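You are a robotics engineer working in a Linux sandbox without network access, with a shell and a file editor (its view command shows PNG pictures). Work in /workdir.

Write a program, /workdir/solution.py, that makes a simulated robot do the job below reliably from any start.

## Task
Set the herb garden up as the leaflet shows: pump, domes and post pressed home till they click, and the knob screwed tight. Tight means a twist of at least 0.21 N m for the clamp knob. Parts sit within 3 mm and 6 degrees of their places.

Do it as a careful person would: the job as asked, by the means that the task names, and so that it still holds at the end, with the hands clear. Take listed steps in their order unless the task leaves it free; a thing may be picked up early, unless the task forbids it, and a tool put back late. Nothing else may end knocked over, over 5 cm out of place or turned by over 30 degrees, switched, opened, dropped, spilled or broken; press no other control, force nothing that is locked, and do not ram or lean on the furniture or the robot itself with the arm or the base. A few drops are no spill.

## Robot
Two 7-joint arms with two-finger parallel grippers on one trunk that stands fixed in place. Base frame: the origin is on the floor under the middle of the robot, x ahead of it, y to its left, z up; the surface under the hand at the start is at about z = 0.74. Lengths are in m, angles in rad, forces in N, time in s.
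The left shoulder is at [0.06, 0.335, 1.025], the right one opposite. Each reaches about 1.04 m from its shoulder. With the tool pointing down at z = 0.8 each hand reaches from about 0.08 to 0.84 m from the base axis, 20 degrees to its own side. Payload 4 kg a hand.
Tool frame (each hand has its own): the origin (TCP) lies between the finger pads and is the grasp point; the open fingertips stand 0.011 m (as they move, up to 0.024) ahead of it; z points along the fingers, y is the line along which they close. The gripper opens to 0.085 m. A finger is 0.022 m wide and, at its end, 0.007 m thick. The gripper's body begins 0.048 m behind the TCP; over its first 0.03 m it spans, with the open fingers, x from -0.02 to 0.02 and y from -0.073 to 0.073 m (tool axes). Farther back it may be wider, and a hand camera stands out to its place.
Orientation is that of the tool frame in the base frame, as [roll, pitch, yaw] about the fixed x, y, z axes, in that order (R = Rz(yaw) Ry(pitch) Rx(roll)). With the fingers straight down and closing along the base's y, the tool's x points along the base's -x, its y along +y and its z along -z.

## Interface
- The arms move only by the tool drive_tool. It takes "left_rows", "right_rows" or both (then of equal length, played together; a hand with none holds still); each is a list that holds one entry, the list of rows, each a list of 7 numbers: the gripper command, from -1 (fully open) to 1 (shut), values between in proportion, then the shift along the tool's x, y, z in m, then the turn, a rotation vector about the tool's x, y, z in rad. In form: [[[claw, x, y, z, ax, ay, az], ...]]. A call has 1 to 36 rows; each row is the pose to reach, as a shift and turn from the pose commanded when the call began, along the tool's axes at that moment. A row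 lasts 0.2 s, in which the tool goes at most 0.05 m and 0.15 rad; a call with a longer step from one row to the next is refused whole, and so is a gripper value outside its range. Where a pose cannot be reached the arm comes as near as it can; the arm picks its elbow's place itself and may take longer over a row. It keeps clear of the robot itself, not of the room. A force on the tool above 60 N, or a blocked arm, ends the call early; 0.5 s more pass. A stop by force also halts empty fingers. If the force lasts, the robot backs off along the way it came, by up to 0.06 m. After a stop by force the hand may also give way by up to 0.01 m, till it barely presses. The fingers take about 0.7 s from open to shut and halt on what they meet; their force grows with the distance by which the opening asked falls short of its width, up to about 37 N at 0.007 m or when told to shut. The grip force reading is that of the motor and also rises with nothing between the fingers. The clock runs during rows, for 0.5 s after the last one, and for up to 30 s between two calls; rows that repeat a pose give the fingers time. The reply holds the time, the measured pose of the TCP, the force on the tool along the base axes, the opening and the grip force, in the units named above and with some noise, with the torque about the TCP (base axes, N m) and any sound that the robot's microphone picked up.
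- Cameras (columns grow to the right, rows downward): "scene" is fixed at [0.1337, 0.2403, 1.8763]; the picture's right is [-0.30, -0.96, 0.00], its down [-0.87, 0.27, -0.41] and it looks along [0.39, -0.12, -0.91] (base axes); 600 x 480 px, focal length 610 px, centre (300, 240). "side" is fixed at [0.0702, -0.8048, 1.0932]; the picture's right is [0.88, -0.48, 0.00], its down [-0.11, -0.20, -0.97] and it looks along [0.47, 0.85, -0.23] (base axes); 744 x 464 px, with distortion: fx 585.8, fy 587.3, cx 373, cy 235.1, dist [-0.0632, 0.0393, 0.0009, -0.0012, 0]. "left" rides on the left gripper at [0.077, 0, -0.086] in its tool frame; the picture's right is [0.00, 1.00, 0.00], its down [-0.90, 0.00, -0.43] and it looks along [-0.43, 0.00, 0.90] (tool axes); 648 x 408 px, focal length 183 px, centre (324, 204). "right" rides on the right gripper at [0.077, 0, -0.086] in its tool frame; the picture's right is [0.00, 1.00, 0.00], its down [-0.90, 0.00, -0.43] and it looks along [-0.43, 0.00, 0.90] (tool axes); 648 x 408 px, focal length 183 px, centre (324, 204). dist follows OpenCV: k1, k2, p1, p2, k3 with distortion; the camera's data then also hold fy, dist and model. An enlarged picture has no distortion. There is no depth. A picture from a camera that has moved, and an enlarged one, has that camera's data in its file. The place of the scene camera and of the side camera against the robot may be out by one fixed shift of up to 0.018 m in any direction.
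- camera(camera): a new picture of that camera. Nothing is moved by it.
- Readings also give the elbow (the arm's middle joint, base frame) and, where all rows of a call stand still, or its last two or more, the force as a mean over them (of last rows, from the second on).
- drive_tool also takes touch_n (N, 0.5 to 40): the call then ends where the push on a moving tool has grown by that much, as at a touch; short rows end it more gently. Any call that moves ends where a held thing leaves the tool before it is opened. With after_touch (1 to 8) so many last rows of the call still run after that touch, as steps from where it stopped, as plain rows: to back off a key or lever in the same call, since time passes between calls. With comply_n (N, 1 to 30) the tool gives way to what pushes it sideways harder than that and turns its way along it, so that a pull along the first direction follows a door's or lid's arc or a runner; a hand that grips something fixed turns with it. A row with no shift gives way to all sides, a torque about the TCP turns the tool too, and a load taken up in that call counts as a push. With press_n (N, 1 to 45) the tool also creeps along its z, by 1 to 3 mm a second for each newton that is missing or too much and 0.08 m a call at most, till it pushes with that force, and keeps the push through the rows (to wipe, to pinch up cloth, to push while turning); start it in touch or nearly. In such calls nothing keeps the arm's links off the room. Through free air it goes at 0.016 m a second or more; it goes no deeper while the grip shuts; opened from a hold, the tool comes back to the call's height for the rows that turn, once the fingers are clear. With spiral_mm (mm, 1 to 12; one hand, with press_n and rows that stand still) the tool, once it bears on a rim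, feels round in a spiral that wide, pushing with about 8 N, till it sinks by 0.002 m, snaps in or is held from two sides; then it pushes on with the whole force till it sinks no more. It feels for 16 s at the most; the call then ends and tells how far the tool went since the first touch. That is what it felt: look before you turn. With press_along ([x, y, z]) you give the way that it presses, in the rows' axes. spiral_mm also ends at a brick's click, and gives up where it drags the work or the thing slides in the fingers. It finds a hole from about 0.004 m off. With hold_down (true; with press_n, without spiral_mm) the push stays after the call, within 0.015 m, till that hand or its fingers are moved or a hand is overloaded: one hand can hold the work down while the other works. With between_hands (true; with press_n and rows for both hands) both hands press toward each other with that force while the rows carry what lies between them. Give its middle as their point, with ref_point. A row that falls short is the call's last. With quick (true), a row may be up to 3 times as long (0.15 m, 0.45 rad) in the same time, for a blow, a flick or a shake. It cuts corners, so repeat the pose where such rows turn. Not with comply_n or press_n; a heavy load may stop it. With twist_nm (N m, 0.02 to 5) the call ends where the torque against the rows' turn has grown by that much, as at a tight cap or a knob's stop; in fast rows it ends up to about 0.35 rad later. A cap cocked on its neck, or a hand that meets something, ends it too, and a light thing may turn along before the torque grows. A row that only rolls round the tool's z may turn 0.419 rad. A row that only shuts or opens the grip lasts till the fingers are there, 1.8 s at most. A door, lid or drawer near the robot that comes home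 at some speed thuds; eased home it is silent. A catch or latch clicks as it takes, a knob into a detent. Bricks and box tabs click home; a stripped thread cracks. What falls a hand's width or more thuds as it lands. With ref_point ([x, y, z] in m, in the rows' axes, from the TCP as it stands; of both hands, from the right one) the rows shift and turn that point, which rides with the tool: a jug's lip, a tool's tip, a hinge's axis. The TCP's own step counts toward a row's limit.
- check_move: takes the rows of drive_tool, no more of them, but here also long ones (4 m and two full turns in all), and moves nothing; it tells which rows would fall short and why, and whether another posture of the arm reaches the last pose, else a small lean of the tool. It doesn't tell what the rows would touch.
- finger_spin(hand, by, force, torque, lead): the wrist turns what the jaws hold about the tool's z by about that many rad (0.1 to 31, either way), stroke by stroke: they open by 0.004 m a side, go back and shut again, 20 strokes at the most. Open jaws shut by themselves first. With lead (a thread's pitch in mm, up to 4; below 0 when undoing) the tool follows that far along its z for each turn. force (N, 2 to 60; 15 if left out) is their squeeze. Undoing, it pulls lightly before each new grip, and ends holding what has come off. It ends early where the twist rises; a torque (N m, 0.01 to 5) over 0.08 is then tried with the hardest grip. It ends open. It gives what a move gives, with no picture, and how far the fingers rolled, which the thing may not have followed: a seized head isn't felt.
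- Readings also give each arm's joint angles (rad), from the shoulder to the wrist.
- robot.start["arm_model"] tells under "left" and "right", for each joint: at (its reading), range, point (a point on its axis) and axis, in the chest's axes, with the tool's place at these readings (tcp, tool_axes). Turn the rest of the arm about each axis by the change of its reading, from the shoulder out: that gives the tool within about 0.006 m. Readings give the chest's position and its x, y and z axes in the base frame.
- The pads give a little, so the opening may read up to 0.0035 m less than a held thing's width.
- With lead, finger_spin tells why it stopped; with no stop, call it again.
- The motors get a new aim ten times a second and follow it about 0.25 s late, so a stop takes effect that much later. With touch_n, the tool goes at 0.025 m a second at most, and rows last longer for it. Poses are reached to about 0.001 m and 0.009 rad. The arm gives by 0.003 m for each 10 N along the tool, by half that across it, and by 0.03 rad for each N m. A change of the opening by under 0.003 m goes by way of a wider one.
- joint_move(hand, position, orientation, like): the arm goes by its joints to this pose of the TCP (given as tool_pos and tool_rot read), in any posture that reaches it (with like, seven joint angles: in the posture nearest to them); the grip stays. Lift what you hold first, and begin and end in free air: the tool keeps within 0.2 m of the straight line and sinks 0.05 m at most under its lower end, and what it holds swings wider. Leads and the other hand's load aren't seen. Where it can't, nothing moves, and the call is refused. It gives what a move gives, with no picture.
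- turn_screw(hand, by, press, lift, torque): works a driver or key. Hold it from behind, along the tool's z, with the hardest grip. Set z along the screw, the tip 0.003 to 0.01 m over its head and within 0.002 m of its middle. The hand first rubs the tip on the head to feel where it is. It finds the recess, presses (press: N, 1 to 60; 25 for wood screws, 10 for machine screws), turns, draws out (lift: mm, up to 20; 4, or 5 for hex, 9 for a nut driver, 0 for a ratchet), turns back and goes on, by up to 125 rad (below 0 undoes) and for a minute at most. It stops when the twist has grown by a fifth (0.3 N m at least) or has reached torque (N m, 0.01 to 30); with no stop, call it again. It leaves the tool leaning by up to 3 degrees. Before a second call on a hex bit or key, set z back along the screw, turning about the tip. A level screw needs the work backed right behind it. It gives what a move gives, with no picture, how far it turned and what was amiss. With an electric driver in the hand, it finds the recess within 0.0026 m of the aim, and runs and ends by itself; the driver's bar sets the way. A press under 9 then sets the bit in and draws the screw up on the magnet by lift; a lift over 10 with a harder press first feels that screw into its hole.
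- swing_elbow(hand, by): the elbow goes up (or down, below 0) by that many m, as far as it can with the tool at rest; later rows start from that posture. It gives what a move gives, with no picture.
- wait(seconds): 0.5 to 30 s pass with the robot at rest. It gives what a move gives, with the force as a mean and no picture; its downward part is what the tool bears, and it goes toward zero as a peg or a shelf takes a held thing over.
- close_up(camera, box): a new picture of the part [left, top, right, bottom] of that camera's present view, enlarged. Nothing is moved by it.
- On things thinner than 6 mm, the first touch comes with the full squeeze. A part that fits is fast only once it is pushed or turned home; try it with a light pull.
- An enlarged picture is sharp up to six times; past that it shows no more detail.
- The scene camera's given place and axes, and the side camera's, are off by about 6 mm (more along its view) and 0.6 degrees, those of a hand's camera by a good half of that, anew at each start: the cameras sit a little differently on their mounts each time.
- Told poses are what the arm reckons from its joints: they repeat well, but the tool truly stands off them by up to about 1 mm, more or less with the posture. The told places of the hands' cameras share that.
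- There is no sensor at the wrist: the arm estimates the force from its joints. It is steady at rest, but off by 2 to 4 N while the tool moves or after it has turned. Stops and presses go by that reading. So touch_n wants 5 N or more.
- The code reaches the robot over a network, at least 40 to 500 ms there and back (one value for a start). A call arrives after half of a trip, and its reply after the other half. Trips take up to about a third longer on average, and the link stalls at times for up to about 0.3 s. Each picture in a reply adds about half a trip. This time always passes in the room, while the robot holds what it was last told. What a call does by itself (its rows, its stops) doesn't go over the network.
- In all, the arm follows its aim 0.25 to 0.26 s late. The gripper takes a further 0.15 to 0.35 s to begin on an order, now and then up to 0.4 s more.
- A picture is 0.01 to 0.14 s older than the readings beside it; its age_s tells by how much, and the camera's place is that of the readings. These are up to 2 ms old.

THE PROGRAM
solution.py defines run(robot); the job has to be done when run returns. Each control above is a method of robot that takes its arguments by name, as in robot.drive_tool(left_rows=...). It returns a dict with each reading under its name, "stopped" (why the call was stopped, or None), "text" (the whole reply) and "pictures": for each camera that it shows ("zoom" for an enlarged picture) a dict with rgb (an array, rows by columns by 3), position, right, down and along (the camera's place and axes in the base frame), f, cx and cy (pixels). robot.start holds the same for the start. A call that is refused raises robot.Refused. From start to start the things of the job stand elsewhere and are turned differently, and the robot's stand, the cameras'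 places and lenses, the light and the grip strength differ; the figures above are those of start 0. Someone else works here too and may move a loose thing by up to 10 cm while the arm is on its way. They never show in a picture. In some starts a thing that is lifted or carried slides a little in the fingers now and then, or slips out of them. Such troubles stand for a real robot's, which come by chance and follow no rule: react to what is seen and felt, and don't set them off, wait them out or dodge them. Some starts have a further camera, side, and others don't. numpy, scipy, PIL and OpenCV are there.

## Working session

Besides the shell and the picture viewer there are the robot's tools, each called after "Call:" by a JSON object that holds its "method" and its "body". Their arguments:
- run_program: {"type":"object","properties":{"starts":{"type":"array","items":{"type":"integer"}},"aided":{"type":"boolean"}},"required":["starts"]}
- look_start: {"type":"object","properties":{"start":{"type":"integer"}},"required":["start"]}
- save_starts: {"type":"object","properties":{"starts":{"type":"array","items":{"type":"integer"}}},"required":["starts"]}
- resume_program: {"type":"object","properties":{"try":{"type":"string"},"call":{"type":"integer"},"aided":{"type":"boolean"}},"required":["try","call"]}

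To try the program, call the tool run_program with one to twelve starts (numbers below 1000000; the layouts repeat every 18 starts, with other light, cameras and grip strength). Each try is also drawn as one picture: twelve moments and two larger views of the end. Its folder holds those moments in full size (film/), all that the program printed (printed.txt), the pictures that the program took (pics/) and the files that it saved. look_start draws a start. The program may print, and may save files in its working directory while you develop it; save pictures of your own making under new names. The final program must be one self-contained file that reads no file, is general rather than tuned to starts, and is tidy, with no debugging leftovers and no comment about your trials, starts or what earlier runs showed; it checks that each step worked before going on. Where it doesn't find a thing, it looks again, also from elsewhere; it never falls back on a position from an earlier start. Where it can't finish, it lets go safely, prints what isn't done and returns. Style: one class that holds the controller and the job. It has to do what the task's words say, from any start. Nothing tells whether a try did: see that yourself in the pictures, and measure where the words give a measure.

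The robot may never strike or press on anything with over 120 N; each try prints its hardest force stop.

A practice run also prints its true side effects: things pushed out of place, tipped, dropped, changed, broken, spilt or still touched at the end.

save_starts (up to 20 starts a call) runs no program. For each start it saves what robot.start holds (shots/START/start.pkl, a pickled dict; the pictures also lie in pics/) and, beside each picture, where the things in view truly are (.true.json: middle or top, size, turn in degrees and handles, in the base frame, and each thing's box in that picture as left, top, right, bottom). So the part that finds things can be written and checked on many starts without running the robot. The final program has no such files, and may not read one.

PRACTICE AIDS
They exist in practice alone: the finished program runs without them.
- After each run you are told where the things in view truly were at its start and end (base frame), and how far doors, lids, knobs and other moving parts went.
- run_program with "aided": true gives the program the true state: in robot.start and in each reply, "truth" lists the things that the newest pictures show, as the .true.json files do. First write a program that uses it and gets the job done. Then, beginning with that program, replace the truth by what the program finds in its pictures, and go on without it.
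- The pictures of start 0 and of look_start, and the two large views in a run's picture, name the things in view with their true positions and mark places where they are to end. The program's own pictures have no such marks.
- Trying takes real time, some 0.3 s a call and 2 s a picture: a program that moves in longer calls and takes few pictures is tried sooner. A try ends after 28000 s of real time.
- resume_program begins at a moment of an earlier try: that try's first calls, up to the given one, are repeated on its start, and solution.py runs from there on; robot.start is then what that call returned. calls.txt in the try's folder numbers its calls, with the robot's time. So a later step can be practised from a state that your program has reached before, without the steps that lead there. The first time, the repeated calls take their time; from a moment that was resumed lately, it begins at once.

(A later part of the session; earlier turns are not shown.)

```bash
cd /workdir && cat build.sh && wc -l src/*.py && cat src/00_head.py src/10_geometry.py src/20_parts.py
```

```text
#!/bin/sh
# build.sh [dev ["_DROPS={...};_SHARE=(a,b);_SEED=n"]]
cd /workdir; cat src/*.py > solution.py; [ "$1" = dev ] && sed "s/  #CONFIG/; ${2:-pass}/" devtail.py >> solution.py; python -c "import solution" && wc -l solution.py
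   44 src/00_head.py
  172 src/10_geometry.py
  134 src/20_parts.py
  168 src/30_vision.py
  220 src/40_search.py
  190 src/45_plan.py
  693 src/50_robot.py
 1621 total
"""Sets up the herb garden: pump, deck, baskets, plugs, domes, post, hood and clamp knob.

Parts are found by laying their outlines on the pictures. Each one is measured again in the
fingers, together with its seat, and is lowered until it is felt, or heard, to be home.
"""
from functools import lru_cache
from itertools import product
from types import SimpleNamespace as Record

import cv2
import numpy as np
from numpy.linalg import inv, norm
from scipy import ndimage
from scipy.optimize import least_squares
from scipy.spatial import ConvexHull, KDTree
from scipy.spatial.transform import Rotation

MM = 0.001
X, Y, Z = 0, 1, 2
UP = np.array([0.0, 0.0, 1.0])
ROUND = 24                  # the symmetry that stands for a round part

TABLE = 0.74
WORK_AREA = np.array([(0.27, 1.0), (-0.55, 0.75)])      # x and y ranges in which parts are looked for
SPARE_AREA = np.array([(0.38, 0.70), (-0.35, 0.55)])    # and those in which they may be set down

SIDES = {"left": 1, "right": -1}
SHOULDERS = {hand: np.array([0.06, 0.335 * side, 1.025]) for hand, side in SIDES.items()}
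UPPER_ARM, FOREARM, WRIST_TO_TCP = 0.4208, 0.3143, 0.3095
ELBOW_UP = [0.0, 0.2, 0.0, 1.5, 0.0, 1.4, 0.0]
WIDEST = 0.085
WIDER_TO_TAKE, WIDER_TO_LEAVE = 18 * MM, 10 * MM        # the opening beyond a part's width
TILTS = np.radians([-50, -37, -25, -12, 0, 12, 25, 37, 50, 65])
HOVER = 0.075               # the height above a grasp from which the hand looks at the part
AMPLE = 0.025               # a clearance beyond which more is of no use
LONG = 0.06                 # the half length from which a part counts as long
TWIST = 0.3                 # N m on the knob, with a margin over the 0.21 that counts as tight
ASKEW = np.radians(1.4)     # the hood's turn on the post beyond which it is set square again
ARM_GIVE = np.radians(1.2)  # how much of a turn the arm and the pads take up before the hood follows
PATIENCE = 16               # the moves, failed ones included, that one step of the leaflet may take

PROFILE = 40                # samples to each side of an edge
FAINT_EDGE = 0.05           # the change of tone that counts as half an edge
SURE, FOUND, STILL_THERE = 0.6, 0.45, 0.33      # the least scores of a clear, a faint and an expected sighting


# ---------------------------------------------------------------- geometry

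def changed(record, **fields):
    return Record(**{**vars(record), **fields})


def pose(position=(0, 0, 0), turn=(0, 0, 0)):
    """A 4 x 4 pose from a position and a rotation vector."""
    result = np.eye(4)
    result[:3, :3] = Rotation.from_rotvec(turn).as_matrix()
    result[:3, 3] = position
    return result


def upright(position, yaw=0.0):
    return pose(position, (0, 0, yaw))


def shifted(frame, shift):
    """The frame moved along the base axes."""
    return pose(shift) @ frame


def raised(frame, height):
    return shifted(frame, (0, 0, height))


def carry(frame, points):
    return np.asarray(points) @ frame[:3, :3].T + frame[:3, 3]


def turn_of(frame):
    return Rotation.from_matrix(frame[:3, :3]).as_rotvec()


def yaw_of(frame):
    """The heading of a frame whose y axis is about level."""
    return np.arctan2(-frame[0, 1], frame[1, 1])


def stands(frame):
    return frame[2, 2] > 0.99


def wrap(angle):
    return (angle + np.pi) % (2 * np.pi) - np.pi


def tool_pose(position, heading, tilt=0.0, bank=0.0):
    """Fingers down, camera toward the heading; tilt swings the fingers that way, bank sideways."""
    return upright(position, heading) @ pose(turn=(np.pi + bank, 0, 0)) @ pose(turn=(0, tilt, 0))


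def heading_of(tool):
    return np.arctan2(tool[0, 1], -tool[1, 1])


def over(tool, height):
    """The tool moved upward, but square to the line along which its fingers close."""
    way = UP - tool[:3, Y] * tool[2, Y]
    return shifted(tool, height * way / way[2])


def part_way(move, share):
    return pose(move[:3, 3] * share, turn_of(move) * share)


def between(first, second, step, turn_step=0.1):
    """Poses along the straight way from one pose to another, the first left out."""
    move = inv(first) @ second
    count = int(max(norm(move[:3, 3]) / step, norm(turn_of(move)) / turn_step)) + 1
    return [first @ part_way(move, k / count) for k in range(1, count + 1)]


def ring(radius, z, x=0.0, count=24):
    angles = np.arange(count) * 2 * np.pi / count
    return np.c_[x + radius * np.cos(angles), radius * np.sin(angles), np.full(count, z)] * MM


def rectangle(half_x, half_y, z, x=0.0, y=0.0):
    corners = ((-1, -1), (1, -1), (1, 1), (-1, 1))
    return np.array([(x + a * half_x, y + b * half_y, z) for a, b in corners]) * MM


def lathe(*profile):
    return np.vstack([ring(radius, z) for radius, z in profile])


def box(half_x, half_y, low, high, x=0.0, y=0.0, fillet=0.0):
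    """The corner points of a box; a fillet rounds all of its edges."""
    core = np.vstack([rectangle(half_x - fillet, half_y - fillet, z, x, y)
                      for z in (low + fillet, high - fillet)])
    if not fillet:
        return core
    ball = np.vstack([ring(fillet * np.cos(a), fillet * np.sin(a), count=12)
                      for a in np.radians(np.arange(-90, 91, 30))])
    return (core[:, None] + ball).reshape(-1, 3)


def shape(solids, loops=(), spacing=2.0):
    """A body of convex solids, with extra outlines on its upper faces, sampled along its edges."""
    edges, faces = [], []
    for points in solids:
        hull = ConvexHull(points)
        faces.append(np.unique(hull.equations.round(6), axis=0))
        for i, neighbours in enumerate(hull.neighbors):
            for k, j in enumerate(neighbours):
                first, second = hull.equations[i, :3], hull.equations[j, :3]
                if i < j and first @ second < 0.9999:
                    edges.append((*points[np.delete(hull.simplices[i], k)], first, second,
                                  first @ second < 0.75))
    for loop in loops:
        edges += [(a, b, UP, UP, True) for a, b in zip(loop, np.roll(loop, -1, axis=0))]
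    samples = []
    for a, b, first, second, sharp in edges:
        length = norm(b - a)
        count = int(length / (spacing * MM) + 0.6)
        samples += [(*(a + (b - a) * (k + 0.5) / count), *((b - a) / length), *first, *second, sharp)
                    for k in range(count)]
    samples, corners = np.array(samples), np.vstack(solids)
    low, high = corners.min(axis=0), corners.max(axis=0)
    body = Record(solids=solids, loops=loops, faces=faces, corners=corners,
                  middle=(low + high) / 2, half=(high - low) / 2, radius=norm(high - low) / 2,
                  points=samples[:, :3], tangents=samples[:, 3:6],
                  sides=(samples[:, 6:9], samples[:, 9:12]), sharp=samples[:, 12] > 0)
    scatter = np.random.default_rng(0).uniform(low, high, (3000, 3))
    body.inside = scatter[distance_to(body, np.eye(4), scatter) < -MM][:30]
    return body


def middle_of(thing):
    return carry(thing.frame, thing.kind.body.middle)


def joined(members):
    """One body made of several, each given with its pose."""
    return shape([carry(frame, solid) for body, frame in members for solid in body.solids],
                 [carry(frame, loop) for body, frame in members for loop in body.loops], spacing=3)


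def first_hits(bodies, starts, ends):
    """The share of the way from each start to its end at which a body is met; 1 where none is."""
    starts, ends = np.broadcast_arrays(starts, ends)
    shares = np.ones(len(starts))
    for body, frame in bodies:
        points, rays = carry(inv(frame), starts), (ends - starts) @ frame[:3, :3]
        near = np.flatnonzero(norm(np.cross(body.middle - points, rays), axis=1) < body.radius * norm(rays, axis=1))
        for faces in body.faces if len(near) else ():
            height = points[near] @ faces[:, :3].T + faces[:, 3] + 0.15 * MM
            rate = rays[near] @ faces[:, :3].T + 1e-12
            crossing = -height / rate
            enter = np.where(rate < 0, crossing, 0).max(axis=1)
            leave = np.where(rate > 0, crossing, 1).min(axis=1)
            shares[near] = np.minimum(shares[near], np.where(enter < leave, enter, 1))
    return shares


def in_sight(points, bodies, eye):
    """Which of the points can be seen from the eye, past the bodies."""
    return first_hits(bodies, points, eye) == 1


def grid(area, step, z=0.0):
    return np.array(list(product(*(np.arange(low, high, step) for low, high in area), [z]))).reshape(-1, 3)


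def distance_to(body, frame, points):
    """A lower bound on each point's distance from the body; below zero inside it."""
    points = carry(inv(frame), points)
    return np.min([(points @ faces[:, :3].T + faces[:, 3]).max(axis=1) for faces in body.faces], axis=0)


# ---------------------------------------------------------------- the kit and the gripper (sizes in mm)

HOLES = (-75, 0, 75)
SOCKET = 66.1
TANK = shape([box(122, 2.25, 0, 80, y=y, fillet=1.5) for y in (-45.6, 45.6)]
             + [box(2.3, 44.8, 0, 80, x=x, fillet=1.5) for x in (-122.7, 122.7)]
             + [box(122, 45, 0, 8), box(18.1, 18.1, 0, 80, y=SOCKET)],
             [rectangle(12.3, 12.3, 80, y=SOCKET), rectangle(19.6, 16.5, 13.3, x=-37.5)], spacing=3)
PUMP = shape([box(15.9, 13, 0, 20.2, fillet=1.5), lathe((3.7, 20.2), (3.7, 30))], spacing=0.9)
DECK = shape([box(119.2, 42, 0, 12)], [ring(21.7, 12, x) for x in HOLES], spacing=3)
BASKET = shape([lathe((15.8, 0), (21.2, 29), (21.2, 36)), lathe((26.5, 36), (26.5, 38.9)),
                lathe((21.1, 38.9), (21.1, 48), (20.1, 50))], [ring(18.1, 50)])
PLUG = shape([lathe((11.7, 0), (16.35, 26), (16.3, 57.5))])
DOME = shape([lathe((25.1, 0), (25.1, 25.7), (21.15, 35.2))])
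POST = shape([box(9.9, 9.9, 0, 169.5), box(5.7, 5.7, 169.5, 189), lathe((2.7, 189), (2.7, 203))], spacing=1)
BLOCK = shape([box(33, 33, 0, 34, fillet=4)], [rectangle(13, 13, 34)])
HOOD = shape([box(108.5, 21.6, 0, 20, fillet=4), box(16, 31.6, 0, 20, y=50.4)],
             [rectangle(98, 3.7, 20), rectangle(6.5, 6.5, 20, y=SOCKET)], spacing=3)
KNOB = shape([lathe((13, 0), (15.05, 4), (15.05, 18), (13.05, 20))], spacing=1.5)
SHUT_FINGERS = shape([box(11, 2.475, -13.6, 20.4, y=y) for y in (-3.225, 3.225)]
                     + [np.vstack([box(7.5, 12.55, -13, 11.7), rectangle(7.5, 10.5, 16.7)])], spacing=0.5)
LEAFLET = shape([carry(pose(7 * MM * UP, (np.pi / 3, 0, 0)),
                       np.vstack([box(210, 148.5, -4, 0, y=148.5), rectangle(170, 125, -40, y=125)]))], spacing=5)
IN_BLOCK = pose(6 * MM * UP)
HANGING = pose((0, 0.6 * MM, -3 * MM), (0.052, 0, 0))      # the hood on the post, until the knob is tight


def grip_at(point, width, below, axis=None, lean=180, cost=0.0):
    """A way to hold a part: at a point, closing along one of its axes (any across it if it is round).

    The fingertips may reach so far below the point, and the fingers lean by so many degrees.
    """
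    return Record(point=np.array(point) * MM, width=width * MM, below=below * MM, axis=axis,
                  lean=np.radians(lean), cost=cost)


def on_table(body, frame):
    """The pose, turned as it is, at which the body touches the table with its middle over the base's origin."""
    x, y, _ = carry(frame, body.middle)
    return shifted(frame, (-x, -y, TABLE - carry(frame, body.corners)[:, 2].min()))


def kind_of(name, body, colour=None, symmetry=1, count=1, grips=(), rests=((0, 0),), leans=(), clicks=False):
    """A kind of thing, with the turns about x and y, in degrees, at which it may rest or lean on another."""
    rests, leans = ([on_table(body, pose(turn=np.radians([*turn, 0]))) for turn in turns] for turns in (rests, leans))
    return Record(name=name, body=body, colour=colour, symmetry=symmetry, count=count, grips=grips,
                  rests=rests, leans=leans, clicks=clicks)


PACKED_POST = kind_of("packed post", joined([(BLOCK, inv(IN_BLOCK)), (POST, np.eye(4))]), symmetry=4)
EMPTY_BLOCK = kind_of("block", BLOCK)
STANDING_LEAFLET = kind_of("leaflet", LEAFLET, "pale")
KINDS = {kind.name: kind for kind in [          # in the order in which they are looked for
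    kind_of("tank", TANK, "pale",
            grips=[grip_at((0, 70, 68), 36.6, 10, X, 70, 0.5),
                   *(grip_at((x, y, 72), 4.7, 8, Y, 70) for x, y in ((0, -45.6), (-40, 45.6), (40, 45.6))),
                   *(grip_at((x, 0, 76), 4.7, 6, X, 30) for x in (-122.6, 122.6))]),
    kind_of("deck", DECK, "green", 2, leans=[(0, 9), (0, 18), (0, 27), (18, 0), (36, 0), (15, 15), (-15, 15)],
            grips=[grip_at((x, 0, 7), 34.9, 5.5, X, 8) for x in (-38, 38)]),
    kind_of("hood", HOOD, "pale", leans=product((-22, 0, 22), (-24, -12, 0, 12, 24)),
            grips=[grip_at((0, 37, 10), 32, 8, X, 40),
                   *(grip_at((x, 0, 10), 44, 8, Y, 55, abs(x) / 60) for x in (-60, -32, 32, 60))]),
    kind_of("pump", PUMP, "blue", 2, clicks=True, rests=[(0, 0), (90, 0), (0, 90), (133, 0), (0, 141)],
            grips=[grip_at((0, 0, 15), 32, 7, X), grip_at((0, 0, 12), 26, 9, Y)]),
    kind_of("knob", KNOB, "green", ROUND, rests=[(0, 0), (0, 90)], grips=[grip_at((0, 0, 11), 30.3, 8)]),
    kind_of("basket", BASKET, "dark", ROUND, 3, rests=[(0, 0), (0, 73.4), (0, 180)],
            grips=[grip_at((0, 0, 45), 41.8, 6), grip_at((0, 0, 37.5), 53, 25, cost=1.5)]),
    kind_of("dome", DOME, "pale", ROUND, 3, clicks=True, rests=[(0, 0), (0, 90), (0, 180)],
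            grips=[grip_at((0, 0, 17), 50.6, 11)]),
    kind_of("plug", PLUG, "dark", ROUND, 3, rests=[(0, 0), (0, 90), (0, 180)],
            grips=[grip_at((0, 0, 53), 32.5, 5), grip_at((0, 0, 40), 32.5, 25, cost=1),
                   grip_at((0, 0, 28.8), 57.7, 25, Z, cost=3)]),
    kind_of("post", POST, None, 4, clicks=True, rests=[(0, 90)], leans=product([0], range(62, 119, 7)),
            grips=[grip_at((0, 0, z), 20, 12, axis, cost=(158 - z) / 25)
                   for z, axis in product((158, 105, 60, 15), (X, Y))])]}
ELBOW_ROOM = shape([lathe((100, -50), (100, 50))], spacing=20)


def is_packed(thing):
    return thing.kind.name == "post" and stands(thing.frame) and thing.frame[2, 3] < TABLE + 0.02


def leaflet_steps():
    """Each part's seat in the tank's axes, with the step that bears it.

    Three heights over the seat go with it: below the first a part has gone in, at the second it is
    about to meet the seat's rim, and at the third it clears all the rest.
    """
    def step(name, position, host, heights):
        home, entry, lift = np.array(heights) * MM
        return Record(kind=KINDS[name], seat=pose(np.array(position) * MM), host=host, home=home, entry=entry,
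                      lift=lift, sag=HANGING if name == "hood" else np.eye(4), doubts=0)

    tank = step("tank", (0, 0, 0), None, (0, 0, 0))
    pump = step("pump", (-37.5, 0, 8), tank, (3.7, 11, 87))
    deck = step("deck", (0, 0, 68), tank, (3, 17, 32))
    baskets = [step("basket", (x, 0, 44), deck, (4.5, 22, 66)) for x in HOLES]
    plugs = [step("plug", (x, 0, 48), basket, (4, 36, 80)) for x, basket in zip(HOLES, baskets)]
    domes = [step("dome", (x, 0, 83), basket, (5.3, 16, 55)) for x, basket in zip(HOLES, baskets)]
    post = step("post", (0, SOCKET, 45), tank, (6, 40, 93))
    hood = step("hood", (0, 0, 215), post, (4, 24, 50))
    knob = step("knob", (0, SOCKET, 241), post, (3.7, 11, 22))
    return [tank, pump, deck, *baskets, *plugs, *domes, post, hood, knob]


# Before these steps, the hand that carries that part must reach these points of the tank with upright fingers.
UPRIGHT_WORK = {"pump": ("deck", np.array([(0, 0, 125)]) * MM),
                "post": ("hood", np.array([(0, 37, 290), (0, SOCKET, 300)]) * MM)}


def fingertip(opening):
    """How far the fingertips stand ahead of the TCP, in m."""
    return np.sqrt((57 * MM) ** 2 - (opening / 2 - 6.4 * MM) ** 2) - 33 * MM


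@lru_cache(maxsize=None)
def gripper(opening):
    """The fingers, their links and the palm, in the tool's axes."""
    def slab(half_x, near, far, z):
        return rectangle(half_x, (far - near) / 2, z, y=(far + near) / 2)

    pad, tip = opening / 2 / MM, fingertip(opening) / MM
    finger = np.vstack([slab(11, pad, pad + 7, tip), slab(11, pad, pad + 13, tip - 14),
                        slab(14, pad, pad + 13, tip - 42)])
    links = np.vstack([slab(14, pad, pad + 32, tip - 42), slab(20, 8, 73, -80)])
    return shape([finger, finger * (1, -1, 1), links, links * (1, -1, 1), box(20, 25, -80, -48)], spacing=8)


HAND_BALLS = np.array([(80, 0, -98, 28), (50, 0, -125, 20), (0, 0, -105, 40)]      # x, y, z, radius
                      + [(0, 0, z, 50) for z in range(-350, -140, 40)]) * MM
HAND_CAMERA = pose((0.0767, 0, -0.0865), (-0.3485, -0.3485, 1.5423))
KNUCKLES = shape([box(13.5, 15, -40, -16)])
```

```bash
cd /workdir && cat src/30_vision.py src/40_search.py
```

```text
# ---------------------------------------------------------------- pictures

def make_view(picture, mount=np.eye(4)):
    """A picture with its camera's pose (x right, y down, z along), corrected by the mount."""
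    frame = np.eye(4)
    axes = np.array([picture["right"], picture["down"], picture["along"]]).T
    frame[:3, :3] = Rotation.from_matrix(axes).as_matrix()
    frame[:3, 3] = picture["position"]
    frame = frame @ mount
    rgb = cv2.GaussianBlur(np.asarray(picture["rgb"], np.float32), (0, 0), 0.8)
    tones = tones_of(rgb)
    tones[..., 0] -= np.percentile(tones[::4, ::4, 0], 80)
    return Record(frame=frame, eye=frame[:3, 3], f=picture["f"], rgb=rgb, tones=tones, covers=[],
                  centre=np.array([picture["cx"], picture["cy"]]) - 0.5)


def covered(views, bodies):
    """The same views with further bodies that hide what is behind them."""
    return [changed(view, covers=view.covers + bodies) for view in views]


def tones_of(rgb):
    """Brightness and two colour differences, on a scale that makes little of shadows."""
    red, green, blue = np.moveaxis(np.log(rgb + 40), -1, 0)
    return np.stack([(red + green + blue) / 3, 2 * (red - green), 2 * (green - blue)], axis=-1)


def project(view, points):
    local = (np.asarray(points) - view.eye) @ view.frame[:3, :3]
    return view.centre + view.f * local[..., :2] / np.maximum(local[..., 2:], 1e-3)


def in_picture(view, pixels, margin=2):
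    size = np.array(view.rgb.shape[1::-1])
    return np.all((pixels >= margin) & (pixels <= size - 1 - margin), axis=-1)


def sample(image, pixels):
    pixels = np.clip(pixels, -1e4, 1e4).astype(np.float32)
    return cv2.remap(image, pixels[..., 0], pixels[..., 1], cv2.INTER_LINEAR, borderMode=cv2.BORDER_REPLICATE)


def visible_edges(view, body, frame, most=1500):
    """The points and tangents, in the body's axes, of its edges that the view should show."""
    to_eye = carry(inv(frame), view.eye) - body.points
    first, second = (np.sum(side * to_eye, axis=1) > 0 for side in body.sides)
    index = np.flatnonzero((first != second) | (body.sharp & first))
    index = index[::len(index) // most + 1]
    index = index[in_picture(view, project(view, carry(frame, body.points[index])))]
    spans = norm(np.cross(body.tangents[index], to_eye[index]), axis=1) / np.sum(to_eye[index] ** 2, axis=1)
    shares = np.minimum(4 * spans / spans.max(initial=1e-9), 1)     # a foreshortened edge gets fewer points
    index = index[np.diff(np.floor(np.cumsum(shares) + 0.5), prepend=0) > 0]
    index = index[in_sight(carry(frame, body.points[index]), [(body, frame)] + view.covers, view.eye)]
    return body.points[index], body.tangents[index]


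def edge_profiles(view, body, frame, pivot, reach):
    """Edge strength across each visible edge point, and how six small moves of the pivot shift it.

    Offsets count in PROFILE steps to either side, which together span the reach at the body.
    """
    points, tangents = visible_edges(view, body, frame)
    if not len(points):
        return np.zeros((0, 2 * PROFILE + 1)), np.zeros((0, 6))
    world = carry(frame, points)
    pixels = project(view, world)
    along = project(view, carry(frame, points + 1e-4 * tangents)) - pixels
    along /= norm(along, axis=1, keepdims=True) + 1e-12
    across = along[:, ::-1] * (1, -1)
    step = reach / PROFILE * view.f / np.median((world - view.eye) @ view.frame[:3, 2])
    rates = np.empty((len(points), 6))
    for k, nudge in enumerate(np.eye(6) * 1e-5):
        moved = carry(pivot @ pose(nudge[:3], nudge[3:]) @ inv(pivot), world)
        rates[:, k] = np.sum((project(view, moved) - pixels) * across, axis=1) / (1e-5 * step)
    lines = pixels[:, None] + across[:, None] * (np.arange(-PROFILE, PROFILE + 1) * step)[:, None]
    colours = np.mean([sample(view.rgb, lines + along[:, None] * k) for k in (-3, -1.5, 0, 1.5, 3)], axis=0)
    blur = max(0.7 / step, 0.8)
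    level = ndimage.gaussian_filter1d(colours, 4 * blur, axis=1, mode="nearest")
    slope = ndimage.gaussian_filter1d(colours, blur, axis=1, order=1, mode="nearest")
    jump = slope * 2.5 * np.hypot(blur, 1.1 / step)
    return norm(tones_of(level + 0.01 * jump) - tones_of(level), axis=-1) * 100, rates


def ridges(strength):
    """Marks each profile's peaks with a weight that levels off for strong edges."""
    peak = strength >= ndimage.maximum_filter1d(strength, 3, axis=1)
    peak[:, [0, -1]] = False
    return peak * strength ** 2 / (strength ** 2 + FAINT_EDGE ** 2) * (0.75 + 0.25 * np.tanh(2 * strength))


def search_move(strength, rates, spread):
    """The small move, within about the spread, that lays most edge points on edges."""
    random = np.random.default_rng(0)
    marks, rows = ridges(strength), np.arange(len(rates))
    moves = np.vstack([np.zeros(6), random.uniform(-1, 1, (1500, 6)) * spread])
    for width, scatter in ((3.5, 0.2), (2.2, 0.1), (1.5, 0.04), (1.2, 0.0)):
        kernel = -0.5 * (np.arange(-9, 10)[None] / width) ** 2
        field = np.exp(ndimage.grey_dilation(np.log(marks + 1e-6), structure=kernel))
        offsets = np.clip(np.rint(moves @ rates.T).astype(int) + PROFILE, 0, 2 * PROFILE)
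        scores = field[rows, offsets].mean(axis=1) - 0.01 * np.sum((moves / (spread + 1e-9)) ** 2, axis=1)
        best = moves[np.argsort(-scores)[:25]]
        moves = np.vstack([best, np.repeat(best, 24, axis=0) + random.normal(size=(600, 6)) * spread * scatter])
    return best[0]


def nearest_edges(strength, expected, width):
    """For each profile, the place and the weight of the best edge near the expected offset."""
    offsets, rows = np.arange(-PROFILE, PROFILE + 1), np.arange(len(strength))
    merit = ridges(strength) * np.exp(-0.5 * ((offsets - expected[:, None]) / width) ** 2)
    index = np.clip(merit.argmax(axis=1), 1, 2 * PROFILE - 1)
    before, at, after = (strength[rows, index + k] for k in (-1, 0, 1))
    fraction = np.clip(0.5 * (before - after) / (before - 2 * at + after - 1e-9), -0.5, 0.5)
    return offsets[index] + fraction, merit[rows, index]


def fit(views, body, frame, spread, pivot=None, tolerance=0.5 * MM):
    """Lays the body's edges on those of the views; gives its pose and the share of edges found.

    The spread bounds the search: three shifts and three turns in the pivot's axes.
    """
    spread = np.array(spread, float)
    pivot = frame if pivot is None else pivot
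    arms = np.abs(carry(inv(pivot) @ frame, body.corners)).max(axis=0)
    extent = spread[:3].max() + max(spread[3 + k] * np.delete(arms, k).max() for k in range(3))
    scale = 1.0
    while True:
        reach = max(1.2 * extent * scale, 8 * tolerance)
        found = [edge_profiles(view, body, frame, pivot, reach) for view in views]
        strength, rates = (np.vstack(part) for part in zip(*found))
        if len(rates) < 8:
            return frame, 0.0
        move = search_move(strength, rates, spread * scale)
        width = max(tolerance / reach * PROFILE, 1.5)
        for _ in range(5):
            offsets, weights = nearest_edges(strength, rates @ move, width)
            scaled = rates * spread / width
            move = spread * np.linalg.solve((scaled.T * weights) @ scaled + 4 * np.eye(6),
                                            (scaled.T * weights) @ offsets / width)
        change = pivot @ pose(move[:3], move[3:]) @ inv(pivot)
        frame, pivot = change @ frame, change @ pivot
        if reach <= 8 * tolerance:
            return frame, float(weights.mean())
        scale *= 0.3


def solve_mount(sightings, landmark=np.eye(4)):
    """The error of a camera's mount, the landmark's pose and the bearing error that remains.

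    A sighting is (view, body, pose as seen, true pose); a true pose of None stands for the
    landmark, whose pose is known only roughly and is solved for as well.
    """
    def bearings(camera, frame, points):
        points = carry(inv(camera) @ frame, points)
        return points / norm(points, axis=1, keepdims=True)

    def misfits(x):
        mount = pose(x[:3], x[3:6])
        errors = [bearings(view.frame, seen, points)
                  - bearings(view.frame @ mount, landmark @ pose(x[6:9], x[9:]) if true is None else true, points)
                  for (view, _, seen, true), points in zip(sightings, outlines)]
        return np.concatenate([error.ravel() / len(error) ** 0.5 for error in errors] + [0.02 * x])

    outlines = [visible_edges(view, body, seen, most=200)[0] for view, body, seen, _ in sightings]
    result = least_squares(misfits, np.zeros(12), x_scale=0.01)
    x, error = result.x, norm(result.fun[:-12]) / len(sightings) ** 0.5
    return pose(x[:3], x[3:6]), landmark @ pose(x[6:9], x[9:]), error


# ---------------------------------------------------------------- finding parts

def colour_match(tones, colour):
    """From 0 to 1: how well tones go with a colour, under any likely light."""
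    def ramp(values, none, full):
        return np.clip((values - none) / (full - none), 0, 1)

    brightness, reddish, yellowish = np.moveaxis(tones, -1, 0)
    if colour == "green":
        return ramp(reddish, 0.0, -0.2) * ramp(yellowish, 0.0, 0.1)
    if colour == "blue":
        return ramp(yellowish, 0.0, -0.15) * ramp(reddish + yellowish, 0.0, -0.15)
    if colour == "dark":
        return (ramp(brightness, -0.25, -0.45) * ramp(reddish + yellowish, 1.25, 0.95)
                * ramp(np.minimum(reddish, yellowish), -0.35, -0.2))
    if colour == "pale":
        return ramp(brightness, -0.9, -0.6) * ramp(np.abs(reddish) + np.abs(yellowish), 0.75, 0.5)
    return np.ones_like(brightness)


def colour_share(views, kind, frame):
    """How much of a part at that pose has its colour, and how much of it is in sight at all."""
    points, matches = carry(frame, kind.body.inside), []
    for view in views:
        pixels = project(view, points)
        seen = in_picture(view, pixels) & in_sight(points, view.covers, view.eye)
        matches += list(colour_match(sample(view.tones, pixels[None])[0, seen], kind.colour))
    return sum(matches) / max(len(matches), 1), len(matches) / len(points) / len(views)


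def free_depths(view):
    """For each pixel, how far the view reaches before one of its covers ends it."""
    height, width = view.rgb.shape[:2]
    pixels = np.stack(np.meshgrid(np.arange(1.5, width, 4), np.arange(1.5, height, 4)), axis=-1)
    rays = np.dstack([(pixels - view.centre) / view.f, np.ones(pixels.shape[:2])])
    depths = 2 * first_hits(view.covers, view.eye, carry(view.frame, 2 * rays.reshape(-1, 3)))
    depths = cv2.erode(np.float32(depths.reshape(pixels.shape[:2])), np.ones((3, 3)), borderValue=-1)
    return cv2.resize(depths + 0.015, (width, height), interpolation=cv2.INTER_NEAREST)


def edge_pixels(view, body, frame):
    return np.rint(project(view, carry(frame, visible_edges(view, body, frame)[0]))).astype(int)


def explained_edges(view):
    """1 along the edges of the view's covers, which speak for no other part, else 0."""
    explained = np.zeros(view.rgb.shape[:2], np.float32)
    for body, frame in view.covers:
        for pixel in edge_pixels(view, body, frame):
            cv2.circle(explained, pixel.tolist(), 3, 1, -1)
    return explained


def edge_fields(view, reach):
    """For eight directions: how clear an unexplained edge across it lies within reach of each pixel."""
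    right, down = (cv2.Sobel(view.tones, cv2.CV_32F, k, 1 - k, scale=0.4) for k in (1, 0))
    xx, yy, xy = (np.sum(a * b, axis=-1) for a, b in ((right, right), (down, down), (right, down)))
    marks = (xx + yy) / (xx + yy + 4 * FAINT_EDGE ** 2 + 6 * np.median(xx + yy))
    marks *= 1 - cv2.dilate(view.explained, np.ones((3, 3)))
    angles = np.arctan2(2 * xy, xx - yy)
    disc = cv2.getStructuringElement(cv2.MORPH_ELLIPSE, (2 * int(0.7 * reach) + 1,) * 2)
    fields = [cv2.dilate(marks * np.maximum(np.cos(angles - k * np.pi / 4), 0) ** 2, disc) for k in range(8)]
    fields = np.array([cv2.GaussianBlur(field, (0, 0), 0.4 * reach) for field in fields])
    return fields - 0.5 * fields.mean(axis=0)


def chart_of(view, kind, spots, step):
    """A view made ready for trying a kind of part at many spots: its covers give way to a map of depths."""
    distance = norm(spots.mean(axis=0) + TABLE * UP - view.eye)
    return changed(view, covers=[], depths=free_depths(view), cell=0.2 * distance,
                   tint=colour_match(view.tones, kind.colour),
                   fields=edge_fields(view, max(0.6 * step * view.f / distance, 1.5)))


def chart_points(chart, spots, points):
    """For each spot and each point shifted by it: its pixel's flat index, whether it shows, and its ray's slopes."""
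    height, width = chart.depths.shape
    first, second = (np.float32(part @ chart.frame[:3, :3]).T for part in (spots - chart.eye, points))
    x, y, z = first[:, :, None] + second[:, None, :]
    z = np.maximum(z, np.float32(MM))
    slopes = x / z, y / z
    columns, rows = (np.clip(slope * np.float32(chart.f) + np.float32(centre + 0.5), 0, size - 1).astype(np.int32)
                     for slope, centre, size in zip(slopes, chart.centre, (width, height)))
    pixels = rows * width + columns
    return pixels, z < chart.depths.take(pixels), slopes


def coloured_spots(charts, points, spots, needed):
    """The spots by which the points can be shifted so that enough of them show, with the right colour."""
    matched = seen = np.zeros(len(spots))
    for chart in charts:
        pixels, shown, _ = chart_points(chart, spots, points)
        matched, seen = matched + (chart.tint.take(pixels) * shown).mean(axis=1), seen + shown.mean(axis=1)
    return spots[(seen >= needed * len(charts)) & (matched > (needed + 0.2) * seen)]


def outline_scores(charts, body, frame, spots):
    """How well the body's outline meets edges when it is shifted to each of the spots."""
    met, seen = np.zeros((2, len(spots)))
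    for chart in charts:
        cells = np.floor(spots[:, :2] / chart.cell) @ (1, 1000)
        for members in (cells == k for k in np.unique(cells)):
            points, tangents = visible_edges(chart, body, shifted(frame, spots[members].mean(axis=0)), most=120)
            if len(points) >= 10:
                pixels, shown, slopes = chart_points(chart, spots[members], carry(frame, points))
                x, y, z = np.float32(tangents @ frame[:3, :3].T @ chart.frame[:3, :3]).T
                angles = np.arctan2(x - z * slopes[0], z * slopes[1] - y)
                directions = np.rint(angles * np.float32(8 / np.pi)).astype(np.int32) & 7
                met[members] += np.mean(chart.fields.take(directions * chart.depths.size + pixels) * shown, axis=1)
                seen[members] += shown.mean(axis=1)
    return met / np.maximum(seen, 0.7 * len(charts))


def grid_step(kind):
    return max(5 * MM, kind.body.radius / 14)


def turned_copies(kind, rest):
    """The resting pose at enough headings to meet any of them within a step of the grid."""
    if kind.name == "leaflet":      # it faces the robot
        return [upright((0, 0, 0), yaw) @ rest for yaw in np.radians(np.arange(-120, -59, 5))]
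    symmetry = kind.symmetry if abs(rest[2, 2]) > 0.99 else 1
    radius = norm(carry(rest, kind.body.corners)[:, :2], axis=1).max()
    count = 1 if symmetry == ROUND else int(2 * np.pi / symmetry * radius / (1.5 * grid_step(kind))) + 1
    return [upright((0, 0, 0), 2 * np.pi * k / (count * symmetry)) @ rest for k in range(count)]


def area_round(middle, reach):
    return np.clip(np.add.outer(middle[:2], (-reach, reach)), WORK_AREA[:, :1], WORK_AREA[:, 1:])


def spaced_best(places, scores, count, gap):
    """The indices of the highest scores, leaving out places beside a better one."""
    scores, best = np.array(scores), []
    while len(best) < count and scores.max(initial=0) > 0.05:
        best.append(scores.argmax())
        scores[norm(places - places[best[-1]], axis=1) < gap] = 0
    return best


def clashes(body, frame, others):
    """Whether the body would reach well into one of the others."""
    inside = carry(frame, body.inside)
    return any(np.mean(distance_to(*other, inside) < -2 * MM) > 0.15 for other in others)


def candidates(views, kind, area, count, fallen):
    """Rough poses, well apart and the likeliest first, of such a part within the area.

    It stands on the table; if it may have fallen, it rests in any way on whatever is beneath it.
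    """
    step = grid_step(kind)
    spots = grid(area, step)
    spots[:, 2] = 0.13 * (1 - first_hits(views[0].covers, spots + (TABLE + 0.13) * UP, spots + TABLE * UP))
    bridged = np.c_[spots[:, :2], [spots[near, 2].max() for near in
                                   KDTree(spots[:, :2]).query_ball_point(spots[:, :2], 0.4 * kind.body.radius)]]
    spots = np.unique(np.vstack([spots * (1, 1, 0), spots, bridged]), axis=0) if fallen else spots[spots[:, 2] < MM]
    middles = spots + carry(kind.rests[0], kind.body.middle)
    spots = spots[np.all([in_picture(view, project(view, middles)) for view in views], axis=0)]
    if not len(spots):
        return []
    charts, frames, scores = [chart_of(view, kind, spots, step) for view in views], [], []
    for rest in [rest for rest in kind.rests if fallen or stands(rest)] + (kind.leans if len(views) > 1 else []):
        for frame in turned_copies(kind, rest):
            inside = carry(frame, kind.body.inside)
            left = coloured_spots(charts, inside, coloured_spots(charts, inside[:4], spots, 0.2), 0.35)
            outlines = outline_scores(charts, kind.body, frame, left)
            for i in spaced_best(left, outlines, count, 2 * step):
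                frames.append(shifted(frame, left[i]))
                scores.append(outlines[i])
    places = np.array([[*carry(frame, kind.body.middle), *3 * step * frame[:3, 2]] for frame in frames])
    frames = [frames[i] for i in spaced_best(places, scores, 4 * count, 3 * step)]
    return [frame for frame in frames if not clashes(kind.body, frame, views[0].covers)][:count]


def settle(views, kind, frame, reach, whole=True, loose=False):
    """Fits a part by sliding and turning it a little where it rests, or in any way if it is loose.

    Gives its pose and a score up to 1.
    """
    turn = min(reach / kind.body.radius, 0.35)
    spin = 0 if kind.symmetry == ROUND and (loose or abs(frame[2, 2]) > 0.99) else turn
    pivot, spread = upright(carry(frame, kind.body.middle)), (reach, reach, 0, 0, 0, spin)
    if loose:
        spin = min(spin * kind.body.radius / norm(kind.body.half[:2]), 0.6)
        pivot, spread = frame @ pose(kind.body.middle), (reach, reach, reach, turn, turn, spin)
    tolerance = max(0.5 * MM, *(1.2 * norm(frame[:3, 3] - view.eye) / view.f for view in views))
    frame, score = fit(views, kind.body, frame, spread, pivot, tolerance)
    share, seen = colour_share(views, kind, frame)
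    return frame, score * min(share / 0.7, 1) * (min(seen / 0.5, 1) if whole else 1)


def search(views, kind, area, count=1, fallen=False, seats=()):
    """The likeliest poses of such parts, on one of the seats or else clear of the covers, with their scores."""
    def rated(frame, score):
        marks = [view.explained[y, x] for view in views for x, y in edge_pixels(view, kind.body, frame)]
        return frame, score - max(sum(marks) / max(len(marks), 1) - 0.08, 0)

    views = [changed(view, explained=explained_edges(view)) for view in views]
    hits, reach = [], 1.5 * grid_step(kind)
    for frame in candidates(views, kind, area, 2 * count + (10 if fallen else 4), fallen):
        hits.append(rated(*settle(views, kind, frame, reach)))
        if fallen and len(views) > 1:
            frame, score = settle(views, kind, frame, reach + 4 * MM, loose=True)
            hits.append(rated(frame, score - 0.06))     # a freer fit has to be clearly the better one
    found, taken = [], list(views[0].covers)
    for frame, score in best_first(hits):
        if not clashes(kind.body, frame, taken):
            found.append((frame, score))
            taken.append((kind.body, frame))
    for seat in seats:      # there its edges run close to those of the seat
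        frame, score = settle(views, kind, seat, reach, whole=False, loose=True)
        found.append(rated(frame, score + 0.13))
    return best_first(found)[:count]


def best_first(hits):
    return sorted(hits, key=lambda hit: -hit[1])
```

```bash
cd /workdir && cat src/45_plan.py
```

```text
# ---------------------------------------------------------------- planning

def excess(values, easy, limit):
    """A cost that is 0 up to the easy value, 1 at the limit and infinite beyond it."""
    share = np.maximum((values - easy) / (limit - easy), 0)
    return np.where(share > 1, np.inf, share ** 2)


def strain(hand, tools):
    """How hard each tool pose is for the arm with its elbow up; infinite where it is out of reach."""
    tools = np.reshape(tools, (-1, 4, 4))
    wrist = tools[:, :3, 3] - WRIST_TO_TCP * tools[:, :3, 2]
    arm, to_other_arm = wrist - SHOULDERS[hand], norm(wrist[:, :2] - SHOULDERS[hand][:2] * (1, -1), axis=1)
    length, azimuth = norm(arm, axis=1), np.arctan2(arm[:, 1], arm[:, 0])
    droop = np.arccos(np.clip((FOREARM ** 2 + length ** 2 - UPPER_ARM ** 2) / (2 * FOREARM * length), -1, 1))
    slope = np.arcsin(arm[:, 2] / length) - droop
    forearm = Rotation.from_euler("yz", np.c_[-slope, azimuth]).as_matrix()      # its x runs along the forearm
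    axes = forearm.transpose(0, 2, 1) @ tools[:, :3, :3]
    bend = np.arccos(np.clip(axes[:, X, Z], -1, 1))
    twist, roll = np.abs([np.arctan2(axes[:, Y, Z], -axes[:, Z, Z]), np.arctan2(axes[:, X, Y], axes[:, X, X])])
    return (2 * excess(length, 0.67, 0.727) + excess(length, 0.34, 0.27)
            + excess(twist, 1.4, 2.2) + excess(bend, 1.7, 1.95) + excess(bend, 0.5, 0.2) + excess(roll, 0.8, 2.4)
            + excess(to_other_arm, 0.4, 0.28) + excess(wrist[:, 0], 0.2, 0.12))


def hand_balls(opening, load=None):
    """The hand, and the part that it holds, as balls (x, y, z, radius) in the tool's axes."""
    points = [gripper(opening).corners, gripper(opening).points]
    if load:
        outline = load.part.kind.body.points
        points.append(carry(load.hold, outline[::len(outline) // 150 + 1]))
    return np.vstack([np.pad(np.vstack(points), ((0, 0), (0, 1))), HAND_BALLS])


def clearances(balls, tools, obstacles):
    """For each tool pose, the balls' clearance from the table and then from each obstacle."""
    tools = np.reshape(tools, (-1, 4, 4))
    centres = balls[:, :3] @ tools[:, :3, :3].transpose(0, 2, 1) + tools[:, None, :3, 3]
    radii = np.broadcast_to(balls[:, 3], centres.shape[:2])
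    result = [np.minimum((centres[..., 2] - radii).min(axis=1) - TABLE, AMPLE)]
    for body, frame in obstacles:
        near = np.abs(carry(inv(frame), centres) - body.middle) - body.half < (radii + AMPLE)[..., None]
        near = near.all(axis=-1)
        gaps = np.full(near.shape, AMPLE)
        if near.any():
            gaps[near] = distance_to(body, frame, centres[near]) - radii[near]
        result.append(gaps.min(axis=1, initial=AMPLE))
    return np.array(result).T


def effort(hand, tools, opening, obstacles, lift):
    """The cost of working at each tool pose and of coming down to it from the height of lift."""
    costs = (strain(hand, tools) + strain(hand, raised(tools, lift))) / 2
    able = np.isfinite(costs)
    gaps = clearances(hand_balls(opening), tools[able], obstacles)
    costs[able] += np.where(gaps[:, 0] < MM, np.inf, 2 * excess(gaps[:, 1:], 12 * MM, 0.5 * MM).sum(axis=1))
    return costs


def closing_ways(frame, grip):
    """The lines along which the fingers may close for that grip, each with the pose that the part then takes.

    A lying part can be taken aslant: it rolls into line with the pads.
    """
    if abs(frame[2, 2]) > 0.9:
        ways = [(frame, copy[:3, grip.axis or X]) for copy in turned(frame, ROUND if grip.axis is None else 2)]
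    else:
        level = np.cross(UP, frame[:3, 2]) / norm(frame[:2, 2]) @ frame[:3, :3]
        axis = level if grip.axis is None else np.eye(3)[grip.axis]
        rolled = [frame @ pose(turn=(0, 0, roll)) for roll in np.radians([0, -12, 12, -24, 24])]
        ways = [(copy, sign * copy[:3, :3] @ axis) for copy, sign in product(rolled, (1, -1))]
    return [(copy, line) for copy, line in ways if abs(line[2]) < 0.6]


def grasps(part, grip):
    """The ways to take a part by that grip, each with a cost that grows as the pads' hold gets slighter."""
    floor = carry(part.frame, part.kind.body.corners)[:, 2].min() + 1.5 * MM
    tips = np.vstack([gripper(grip.width + extra).corners for extra in (0, WIDER_TO_LEAVE)])
    balls = hand_balls(grip.width + WIDER_TO_LEAVE)
    palm, fallen, found = balls[balls[:, 2] < -0.04], not stands(part.frame), []
    for (frame, (x, y, z)), tilt in product(closing_ways(part.frame, grip), TILTS):
        tool = tool_pose(carry(frame, grip.point), np.arctan2(x, -y), tilt, -np.arcsin(z))
        sine, _, cosine = tool[:3, :3].T @ frame[:3, 2] * (1, 1, -1)
        lean = np.arccos(np.clip(cosine, -1, 1))
        aside, depth = 0, 10 * MM
        if cosine > 0.3:
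            aside = np.clip(11 * MM - (grip.below - 4 * MM * cosine) / (abs(sine) + 1e-6), 0, 6 * MM)
            depth = np.clip((grip.below - (11 * MM - aside) * abs(sine)) / cosine, 2 * MM, 14 * MM)
        tool = tool @ pose((aside * np.sign(sine), 0, depth - fingertip(grip.width)))
        too_low = max(floor - carry(tool, tips)[:, 2].min(), 0)
        tool = over(tool, too_low)
        if lean <= grip.lean and clearances(palm, tool, [(part.kind.body, frame)])[0, 1] > 2 * MM:
            end_on = norm((inv(frame) @ tool @ HAND_CAMERA)[:2, 3]) < 15 * MM      # the camera can't see its foot
            cost = (grip.cost + 25 * z ** 2 + 100 * too_low + (lean ** 2 + 1.5 * fallen) * 24 * MM / grip.below
                    + 40 * end_on * grip.point[2] ** 2)
            found.append(Record(part=part, grip=grip, grasp=inv(part.frame) @ tool, hold=inv(tool) @ frame, cost=cost))
    return found


def best_transfer(part, targets, obstacles, lift, surcharges=0.0):
    """The cheapest hand, grasp and target with which to bring a part to one of the target poses."""
    options, best = [], None
    for grip in part.kind.grips:
        ways = grasps(part, grip)
        tools = np.reshape([part.frame @ way.grasp for way in ways], (-1, 4, 4))
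        openings = grip.width + np.array([WIDER_TO_TAKE, WIDER_TO_LEAVE])
        for hand in SIDES:
            costs = np.transpose([effort(hand, tools, opening, obstacles, HOVER) for opening in openings]) + (0, 2)
            options += [changed(way, hand=hand, opening=openings[pair.argmin()], cost=way.cost + pair.min())
                        for way, pair in zip(ways, costs) if np.isfinite(pair.min())]
    for option in sorted(options, key=lambda option: option.cost):
        if best and option.cost + np.min(surcharges) >= best.cost:
            break
        tools, opening = targets @ inv(option.hold), option.grip.width + WIDER_TO_LEAVE
        costs = option.cost + surcharges + effort(option.hand, tools, opening, obstacles, lift)
        if costs.min() < (best.cost if best else np.inf):
            start, goal = raised(part.frame @ option.grasp, HOVER), raised(tools[costs.argmin()], lift)
            if route(option.hand, start, goal, hand_balls(option.grip.width, option), obstacles, 0.04):
                best = changed(option, target=targets[costs.argmin()], cost=costs.min())
    return best


def spare_places(part, rest, obstacles):
    """Poses in which a part can rest on the table with room all round, each with a surcharge.

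    They are best within reach of both arms and near the part; if it is to lie, with its top away from the robot.
    """
    spots = grid(SPARE_AREA, 0.03)
    places = np.vstack([turned(pose(spot), 12) @ rest for spot in spots])
    outline = part.kind.body.points
    balls = np.pad(outline[::len(outline) // 80 + 1], ((0, 0), (0, 1)), constant_values=0.015)
    room = clearances(balls, places, obstacles)[:, 1:].min(axis=1, initial=AMPLE)
    reach = np.max([norm((spots - shoulder)[:, :2], axis=1) for shoulder in SHOULDERS.values()], axis=0)
    crowding = sum(np.maximum(0.13 - distance_to(*other, spots + TABLE * UP), 0) for other in obstacles)
    way = norm((spots - part.frame[:3, 3])[:, :2], axis=1)
    surcharges = (np.repeat(20 * np.maximum(reach - 0.6, 0) + 8 * crowding + way, 12)
                  + 2 * excess(room, AMPLE, 0) + 3 * (norm(rest[:2, 2]) - places[:, 0, 2]))
    best = (12 * np.argsort(surcharges.reshape(-1, 12), axis=0)[:40:2] + np.arange(12)).ravel()
    best = best[np.isfinite(surcharges[best])]
    if not len(best):
        raise RuntimeError(f"there is no room to set the {part.kind.name} down")
    return places[best], surcharges[best]


def turned(frame, count):
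    """A pose and its copies, turned evenly about its own z axis."""
    return np.array([frame @ upright((0, 0, 0), 2 * np.pi * k / count) for k in range(count)])


def route(hand, start, goal, balls, obstacles, step):
    """Tool poses from start to goal, round the shoulder and over the obstacles; None if there is no way."""
    shoulder = SHOULDERS[hand] * (1, 1, 0)

    def encode(tool):
        x, y, z = tool[:3, 3] - shoulder
        azimuth, heading = np.arctan2(y, x), heading_of(tool)
        lean = turn_of(tool @ inv(tool_pose((0, 0, 0), heading)))
        return np.array([np.hypot(x, y), azimuth, z, wrap(heading - azimuth), *lean])

    def decode(state):
        radius, azimuth, z, heading = state[:4]
        position = shoulder + (radius * np.cos(azimuth), radius * np.sin(azimuth), z)
        return pose(position, state[4:]) @ tool_pose((0, 0, 0), azimuth + heading)

    def aloft(state, height, lean):
        state = np.r_[state[:2], max(height, state[2]), state[3], lean * state[4:]]
        while state[0] > 0.45 and np.isinf(strain(hand, decode(state))[0]):
            state[0] -= 0.01
        return state

    def leg(first, second):
        turn = abs(second[1] + second[3] - first[1] - first[3]) + norm(second[4:] - first[4:])
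        length = norm((second - first)[:3] * (1, max(first[0], second[0]), 1))
        count = int(max(length / step, turn / 0.13) + 0.999)
        return [decode(first + (second - first) * k / count) for k in range(1, count + 1)]

    first, last = encode(start), encode(goal)
    wanted = 0.8 * clearances(balls, [start, goal], obstacles).min(axis=0)
    best, least_lack = None, 10 * MM
    for height, lean in product(np.arange(max(first[2], last[2]), 1.3, 0.03), (1, 0)):
        states = [first, aloft(first, height, lean), aloft(last, height, lean), last]
        tools = [tool for pair in zip(states, states[1:]) for tool in leg(*pair)] + [goal]
        lack = np.max(wanted - clearances(balls, tools, obstacles).min(axis=0))
        if lack < least_lack and np.isfinite(strain(hand, tools[2:])).all():
            best, least_lack = tools, lack
            if lack <= MM:
                break
    return best
```

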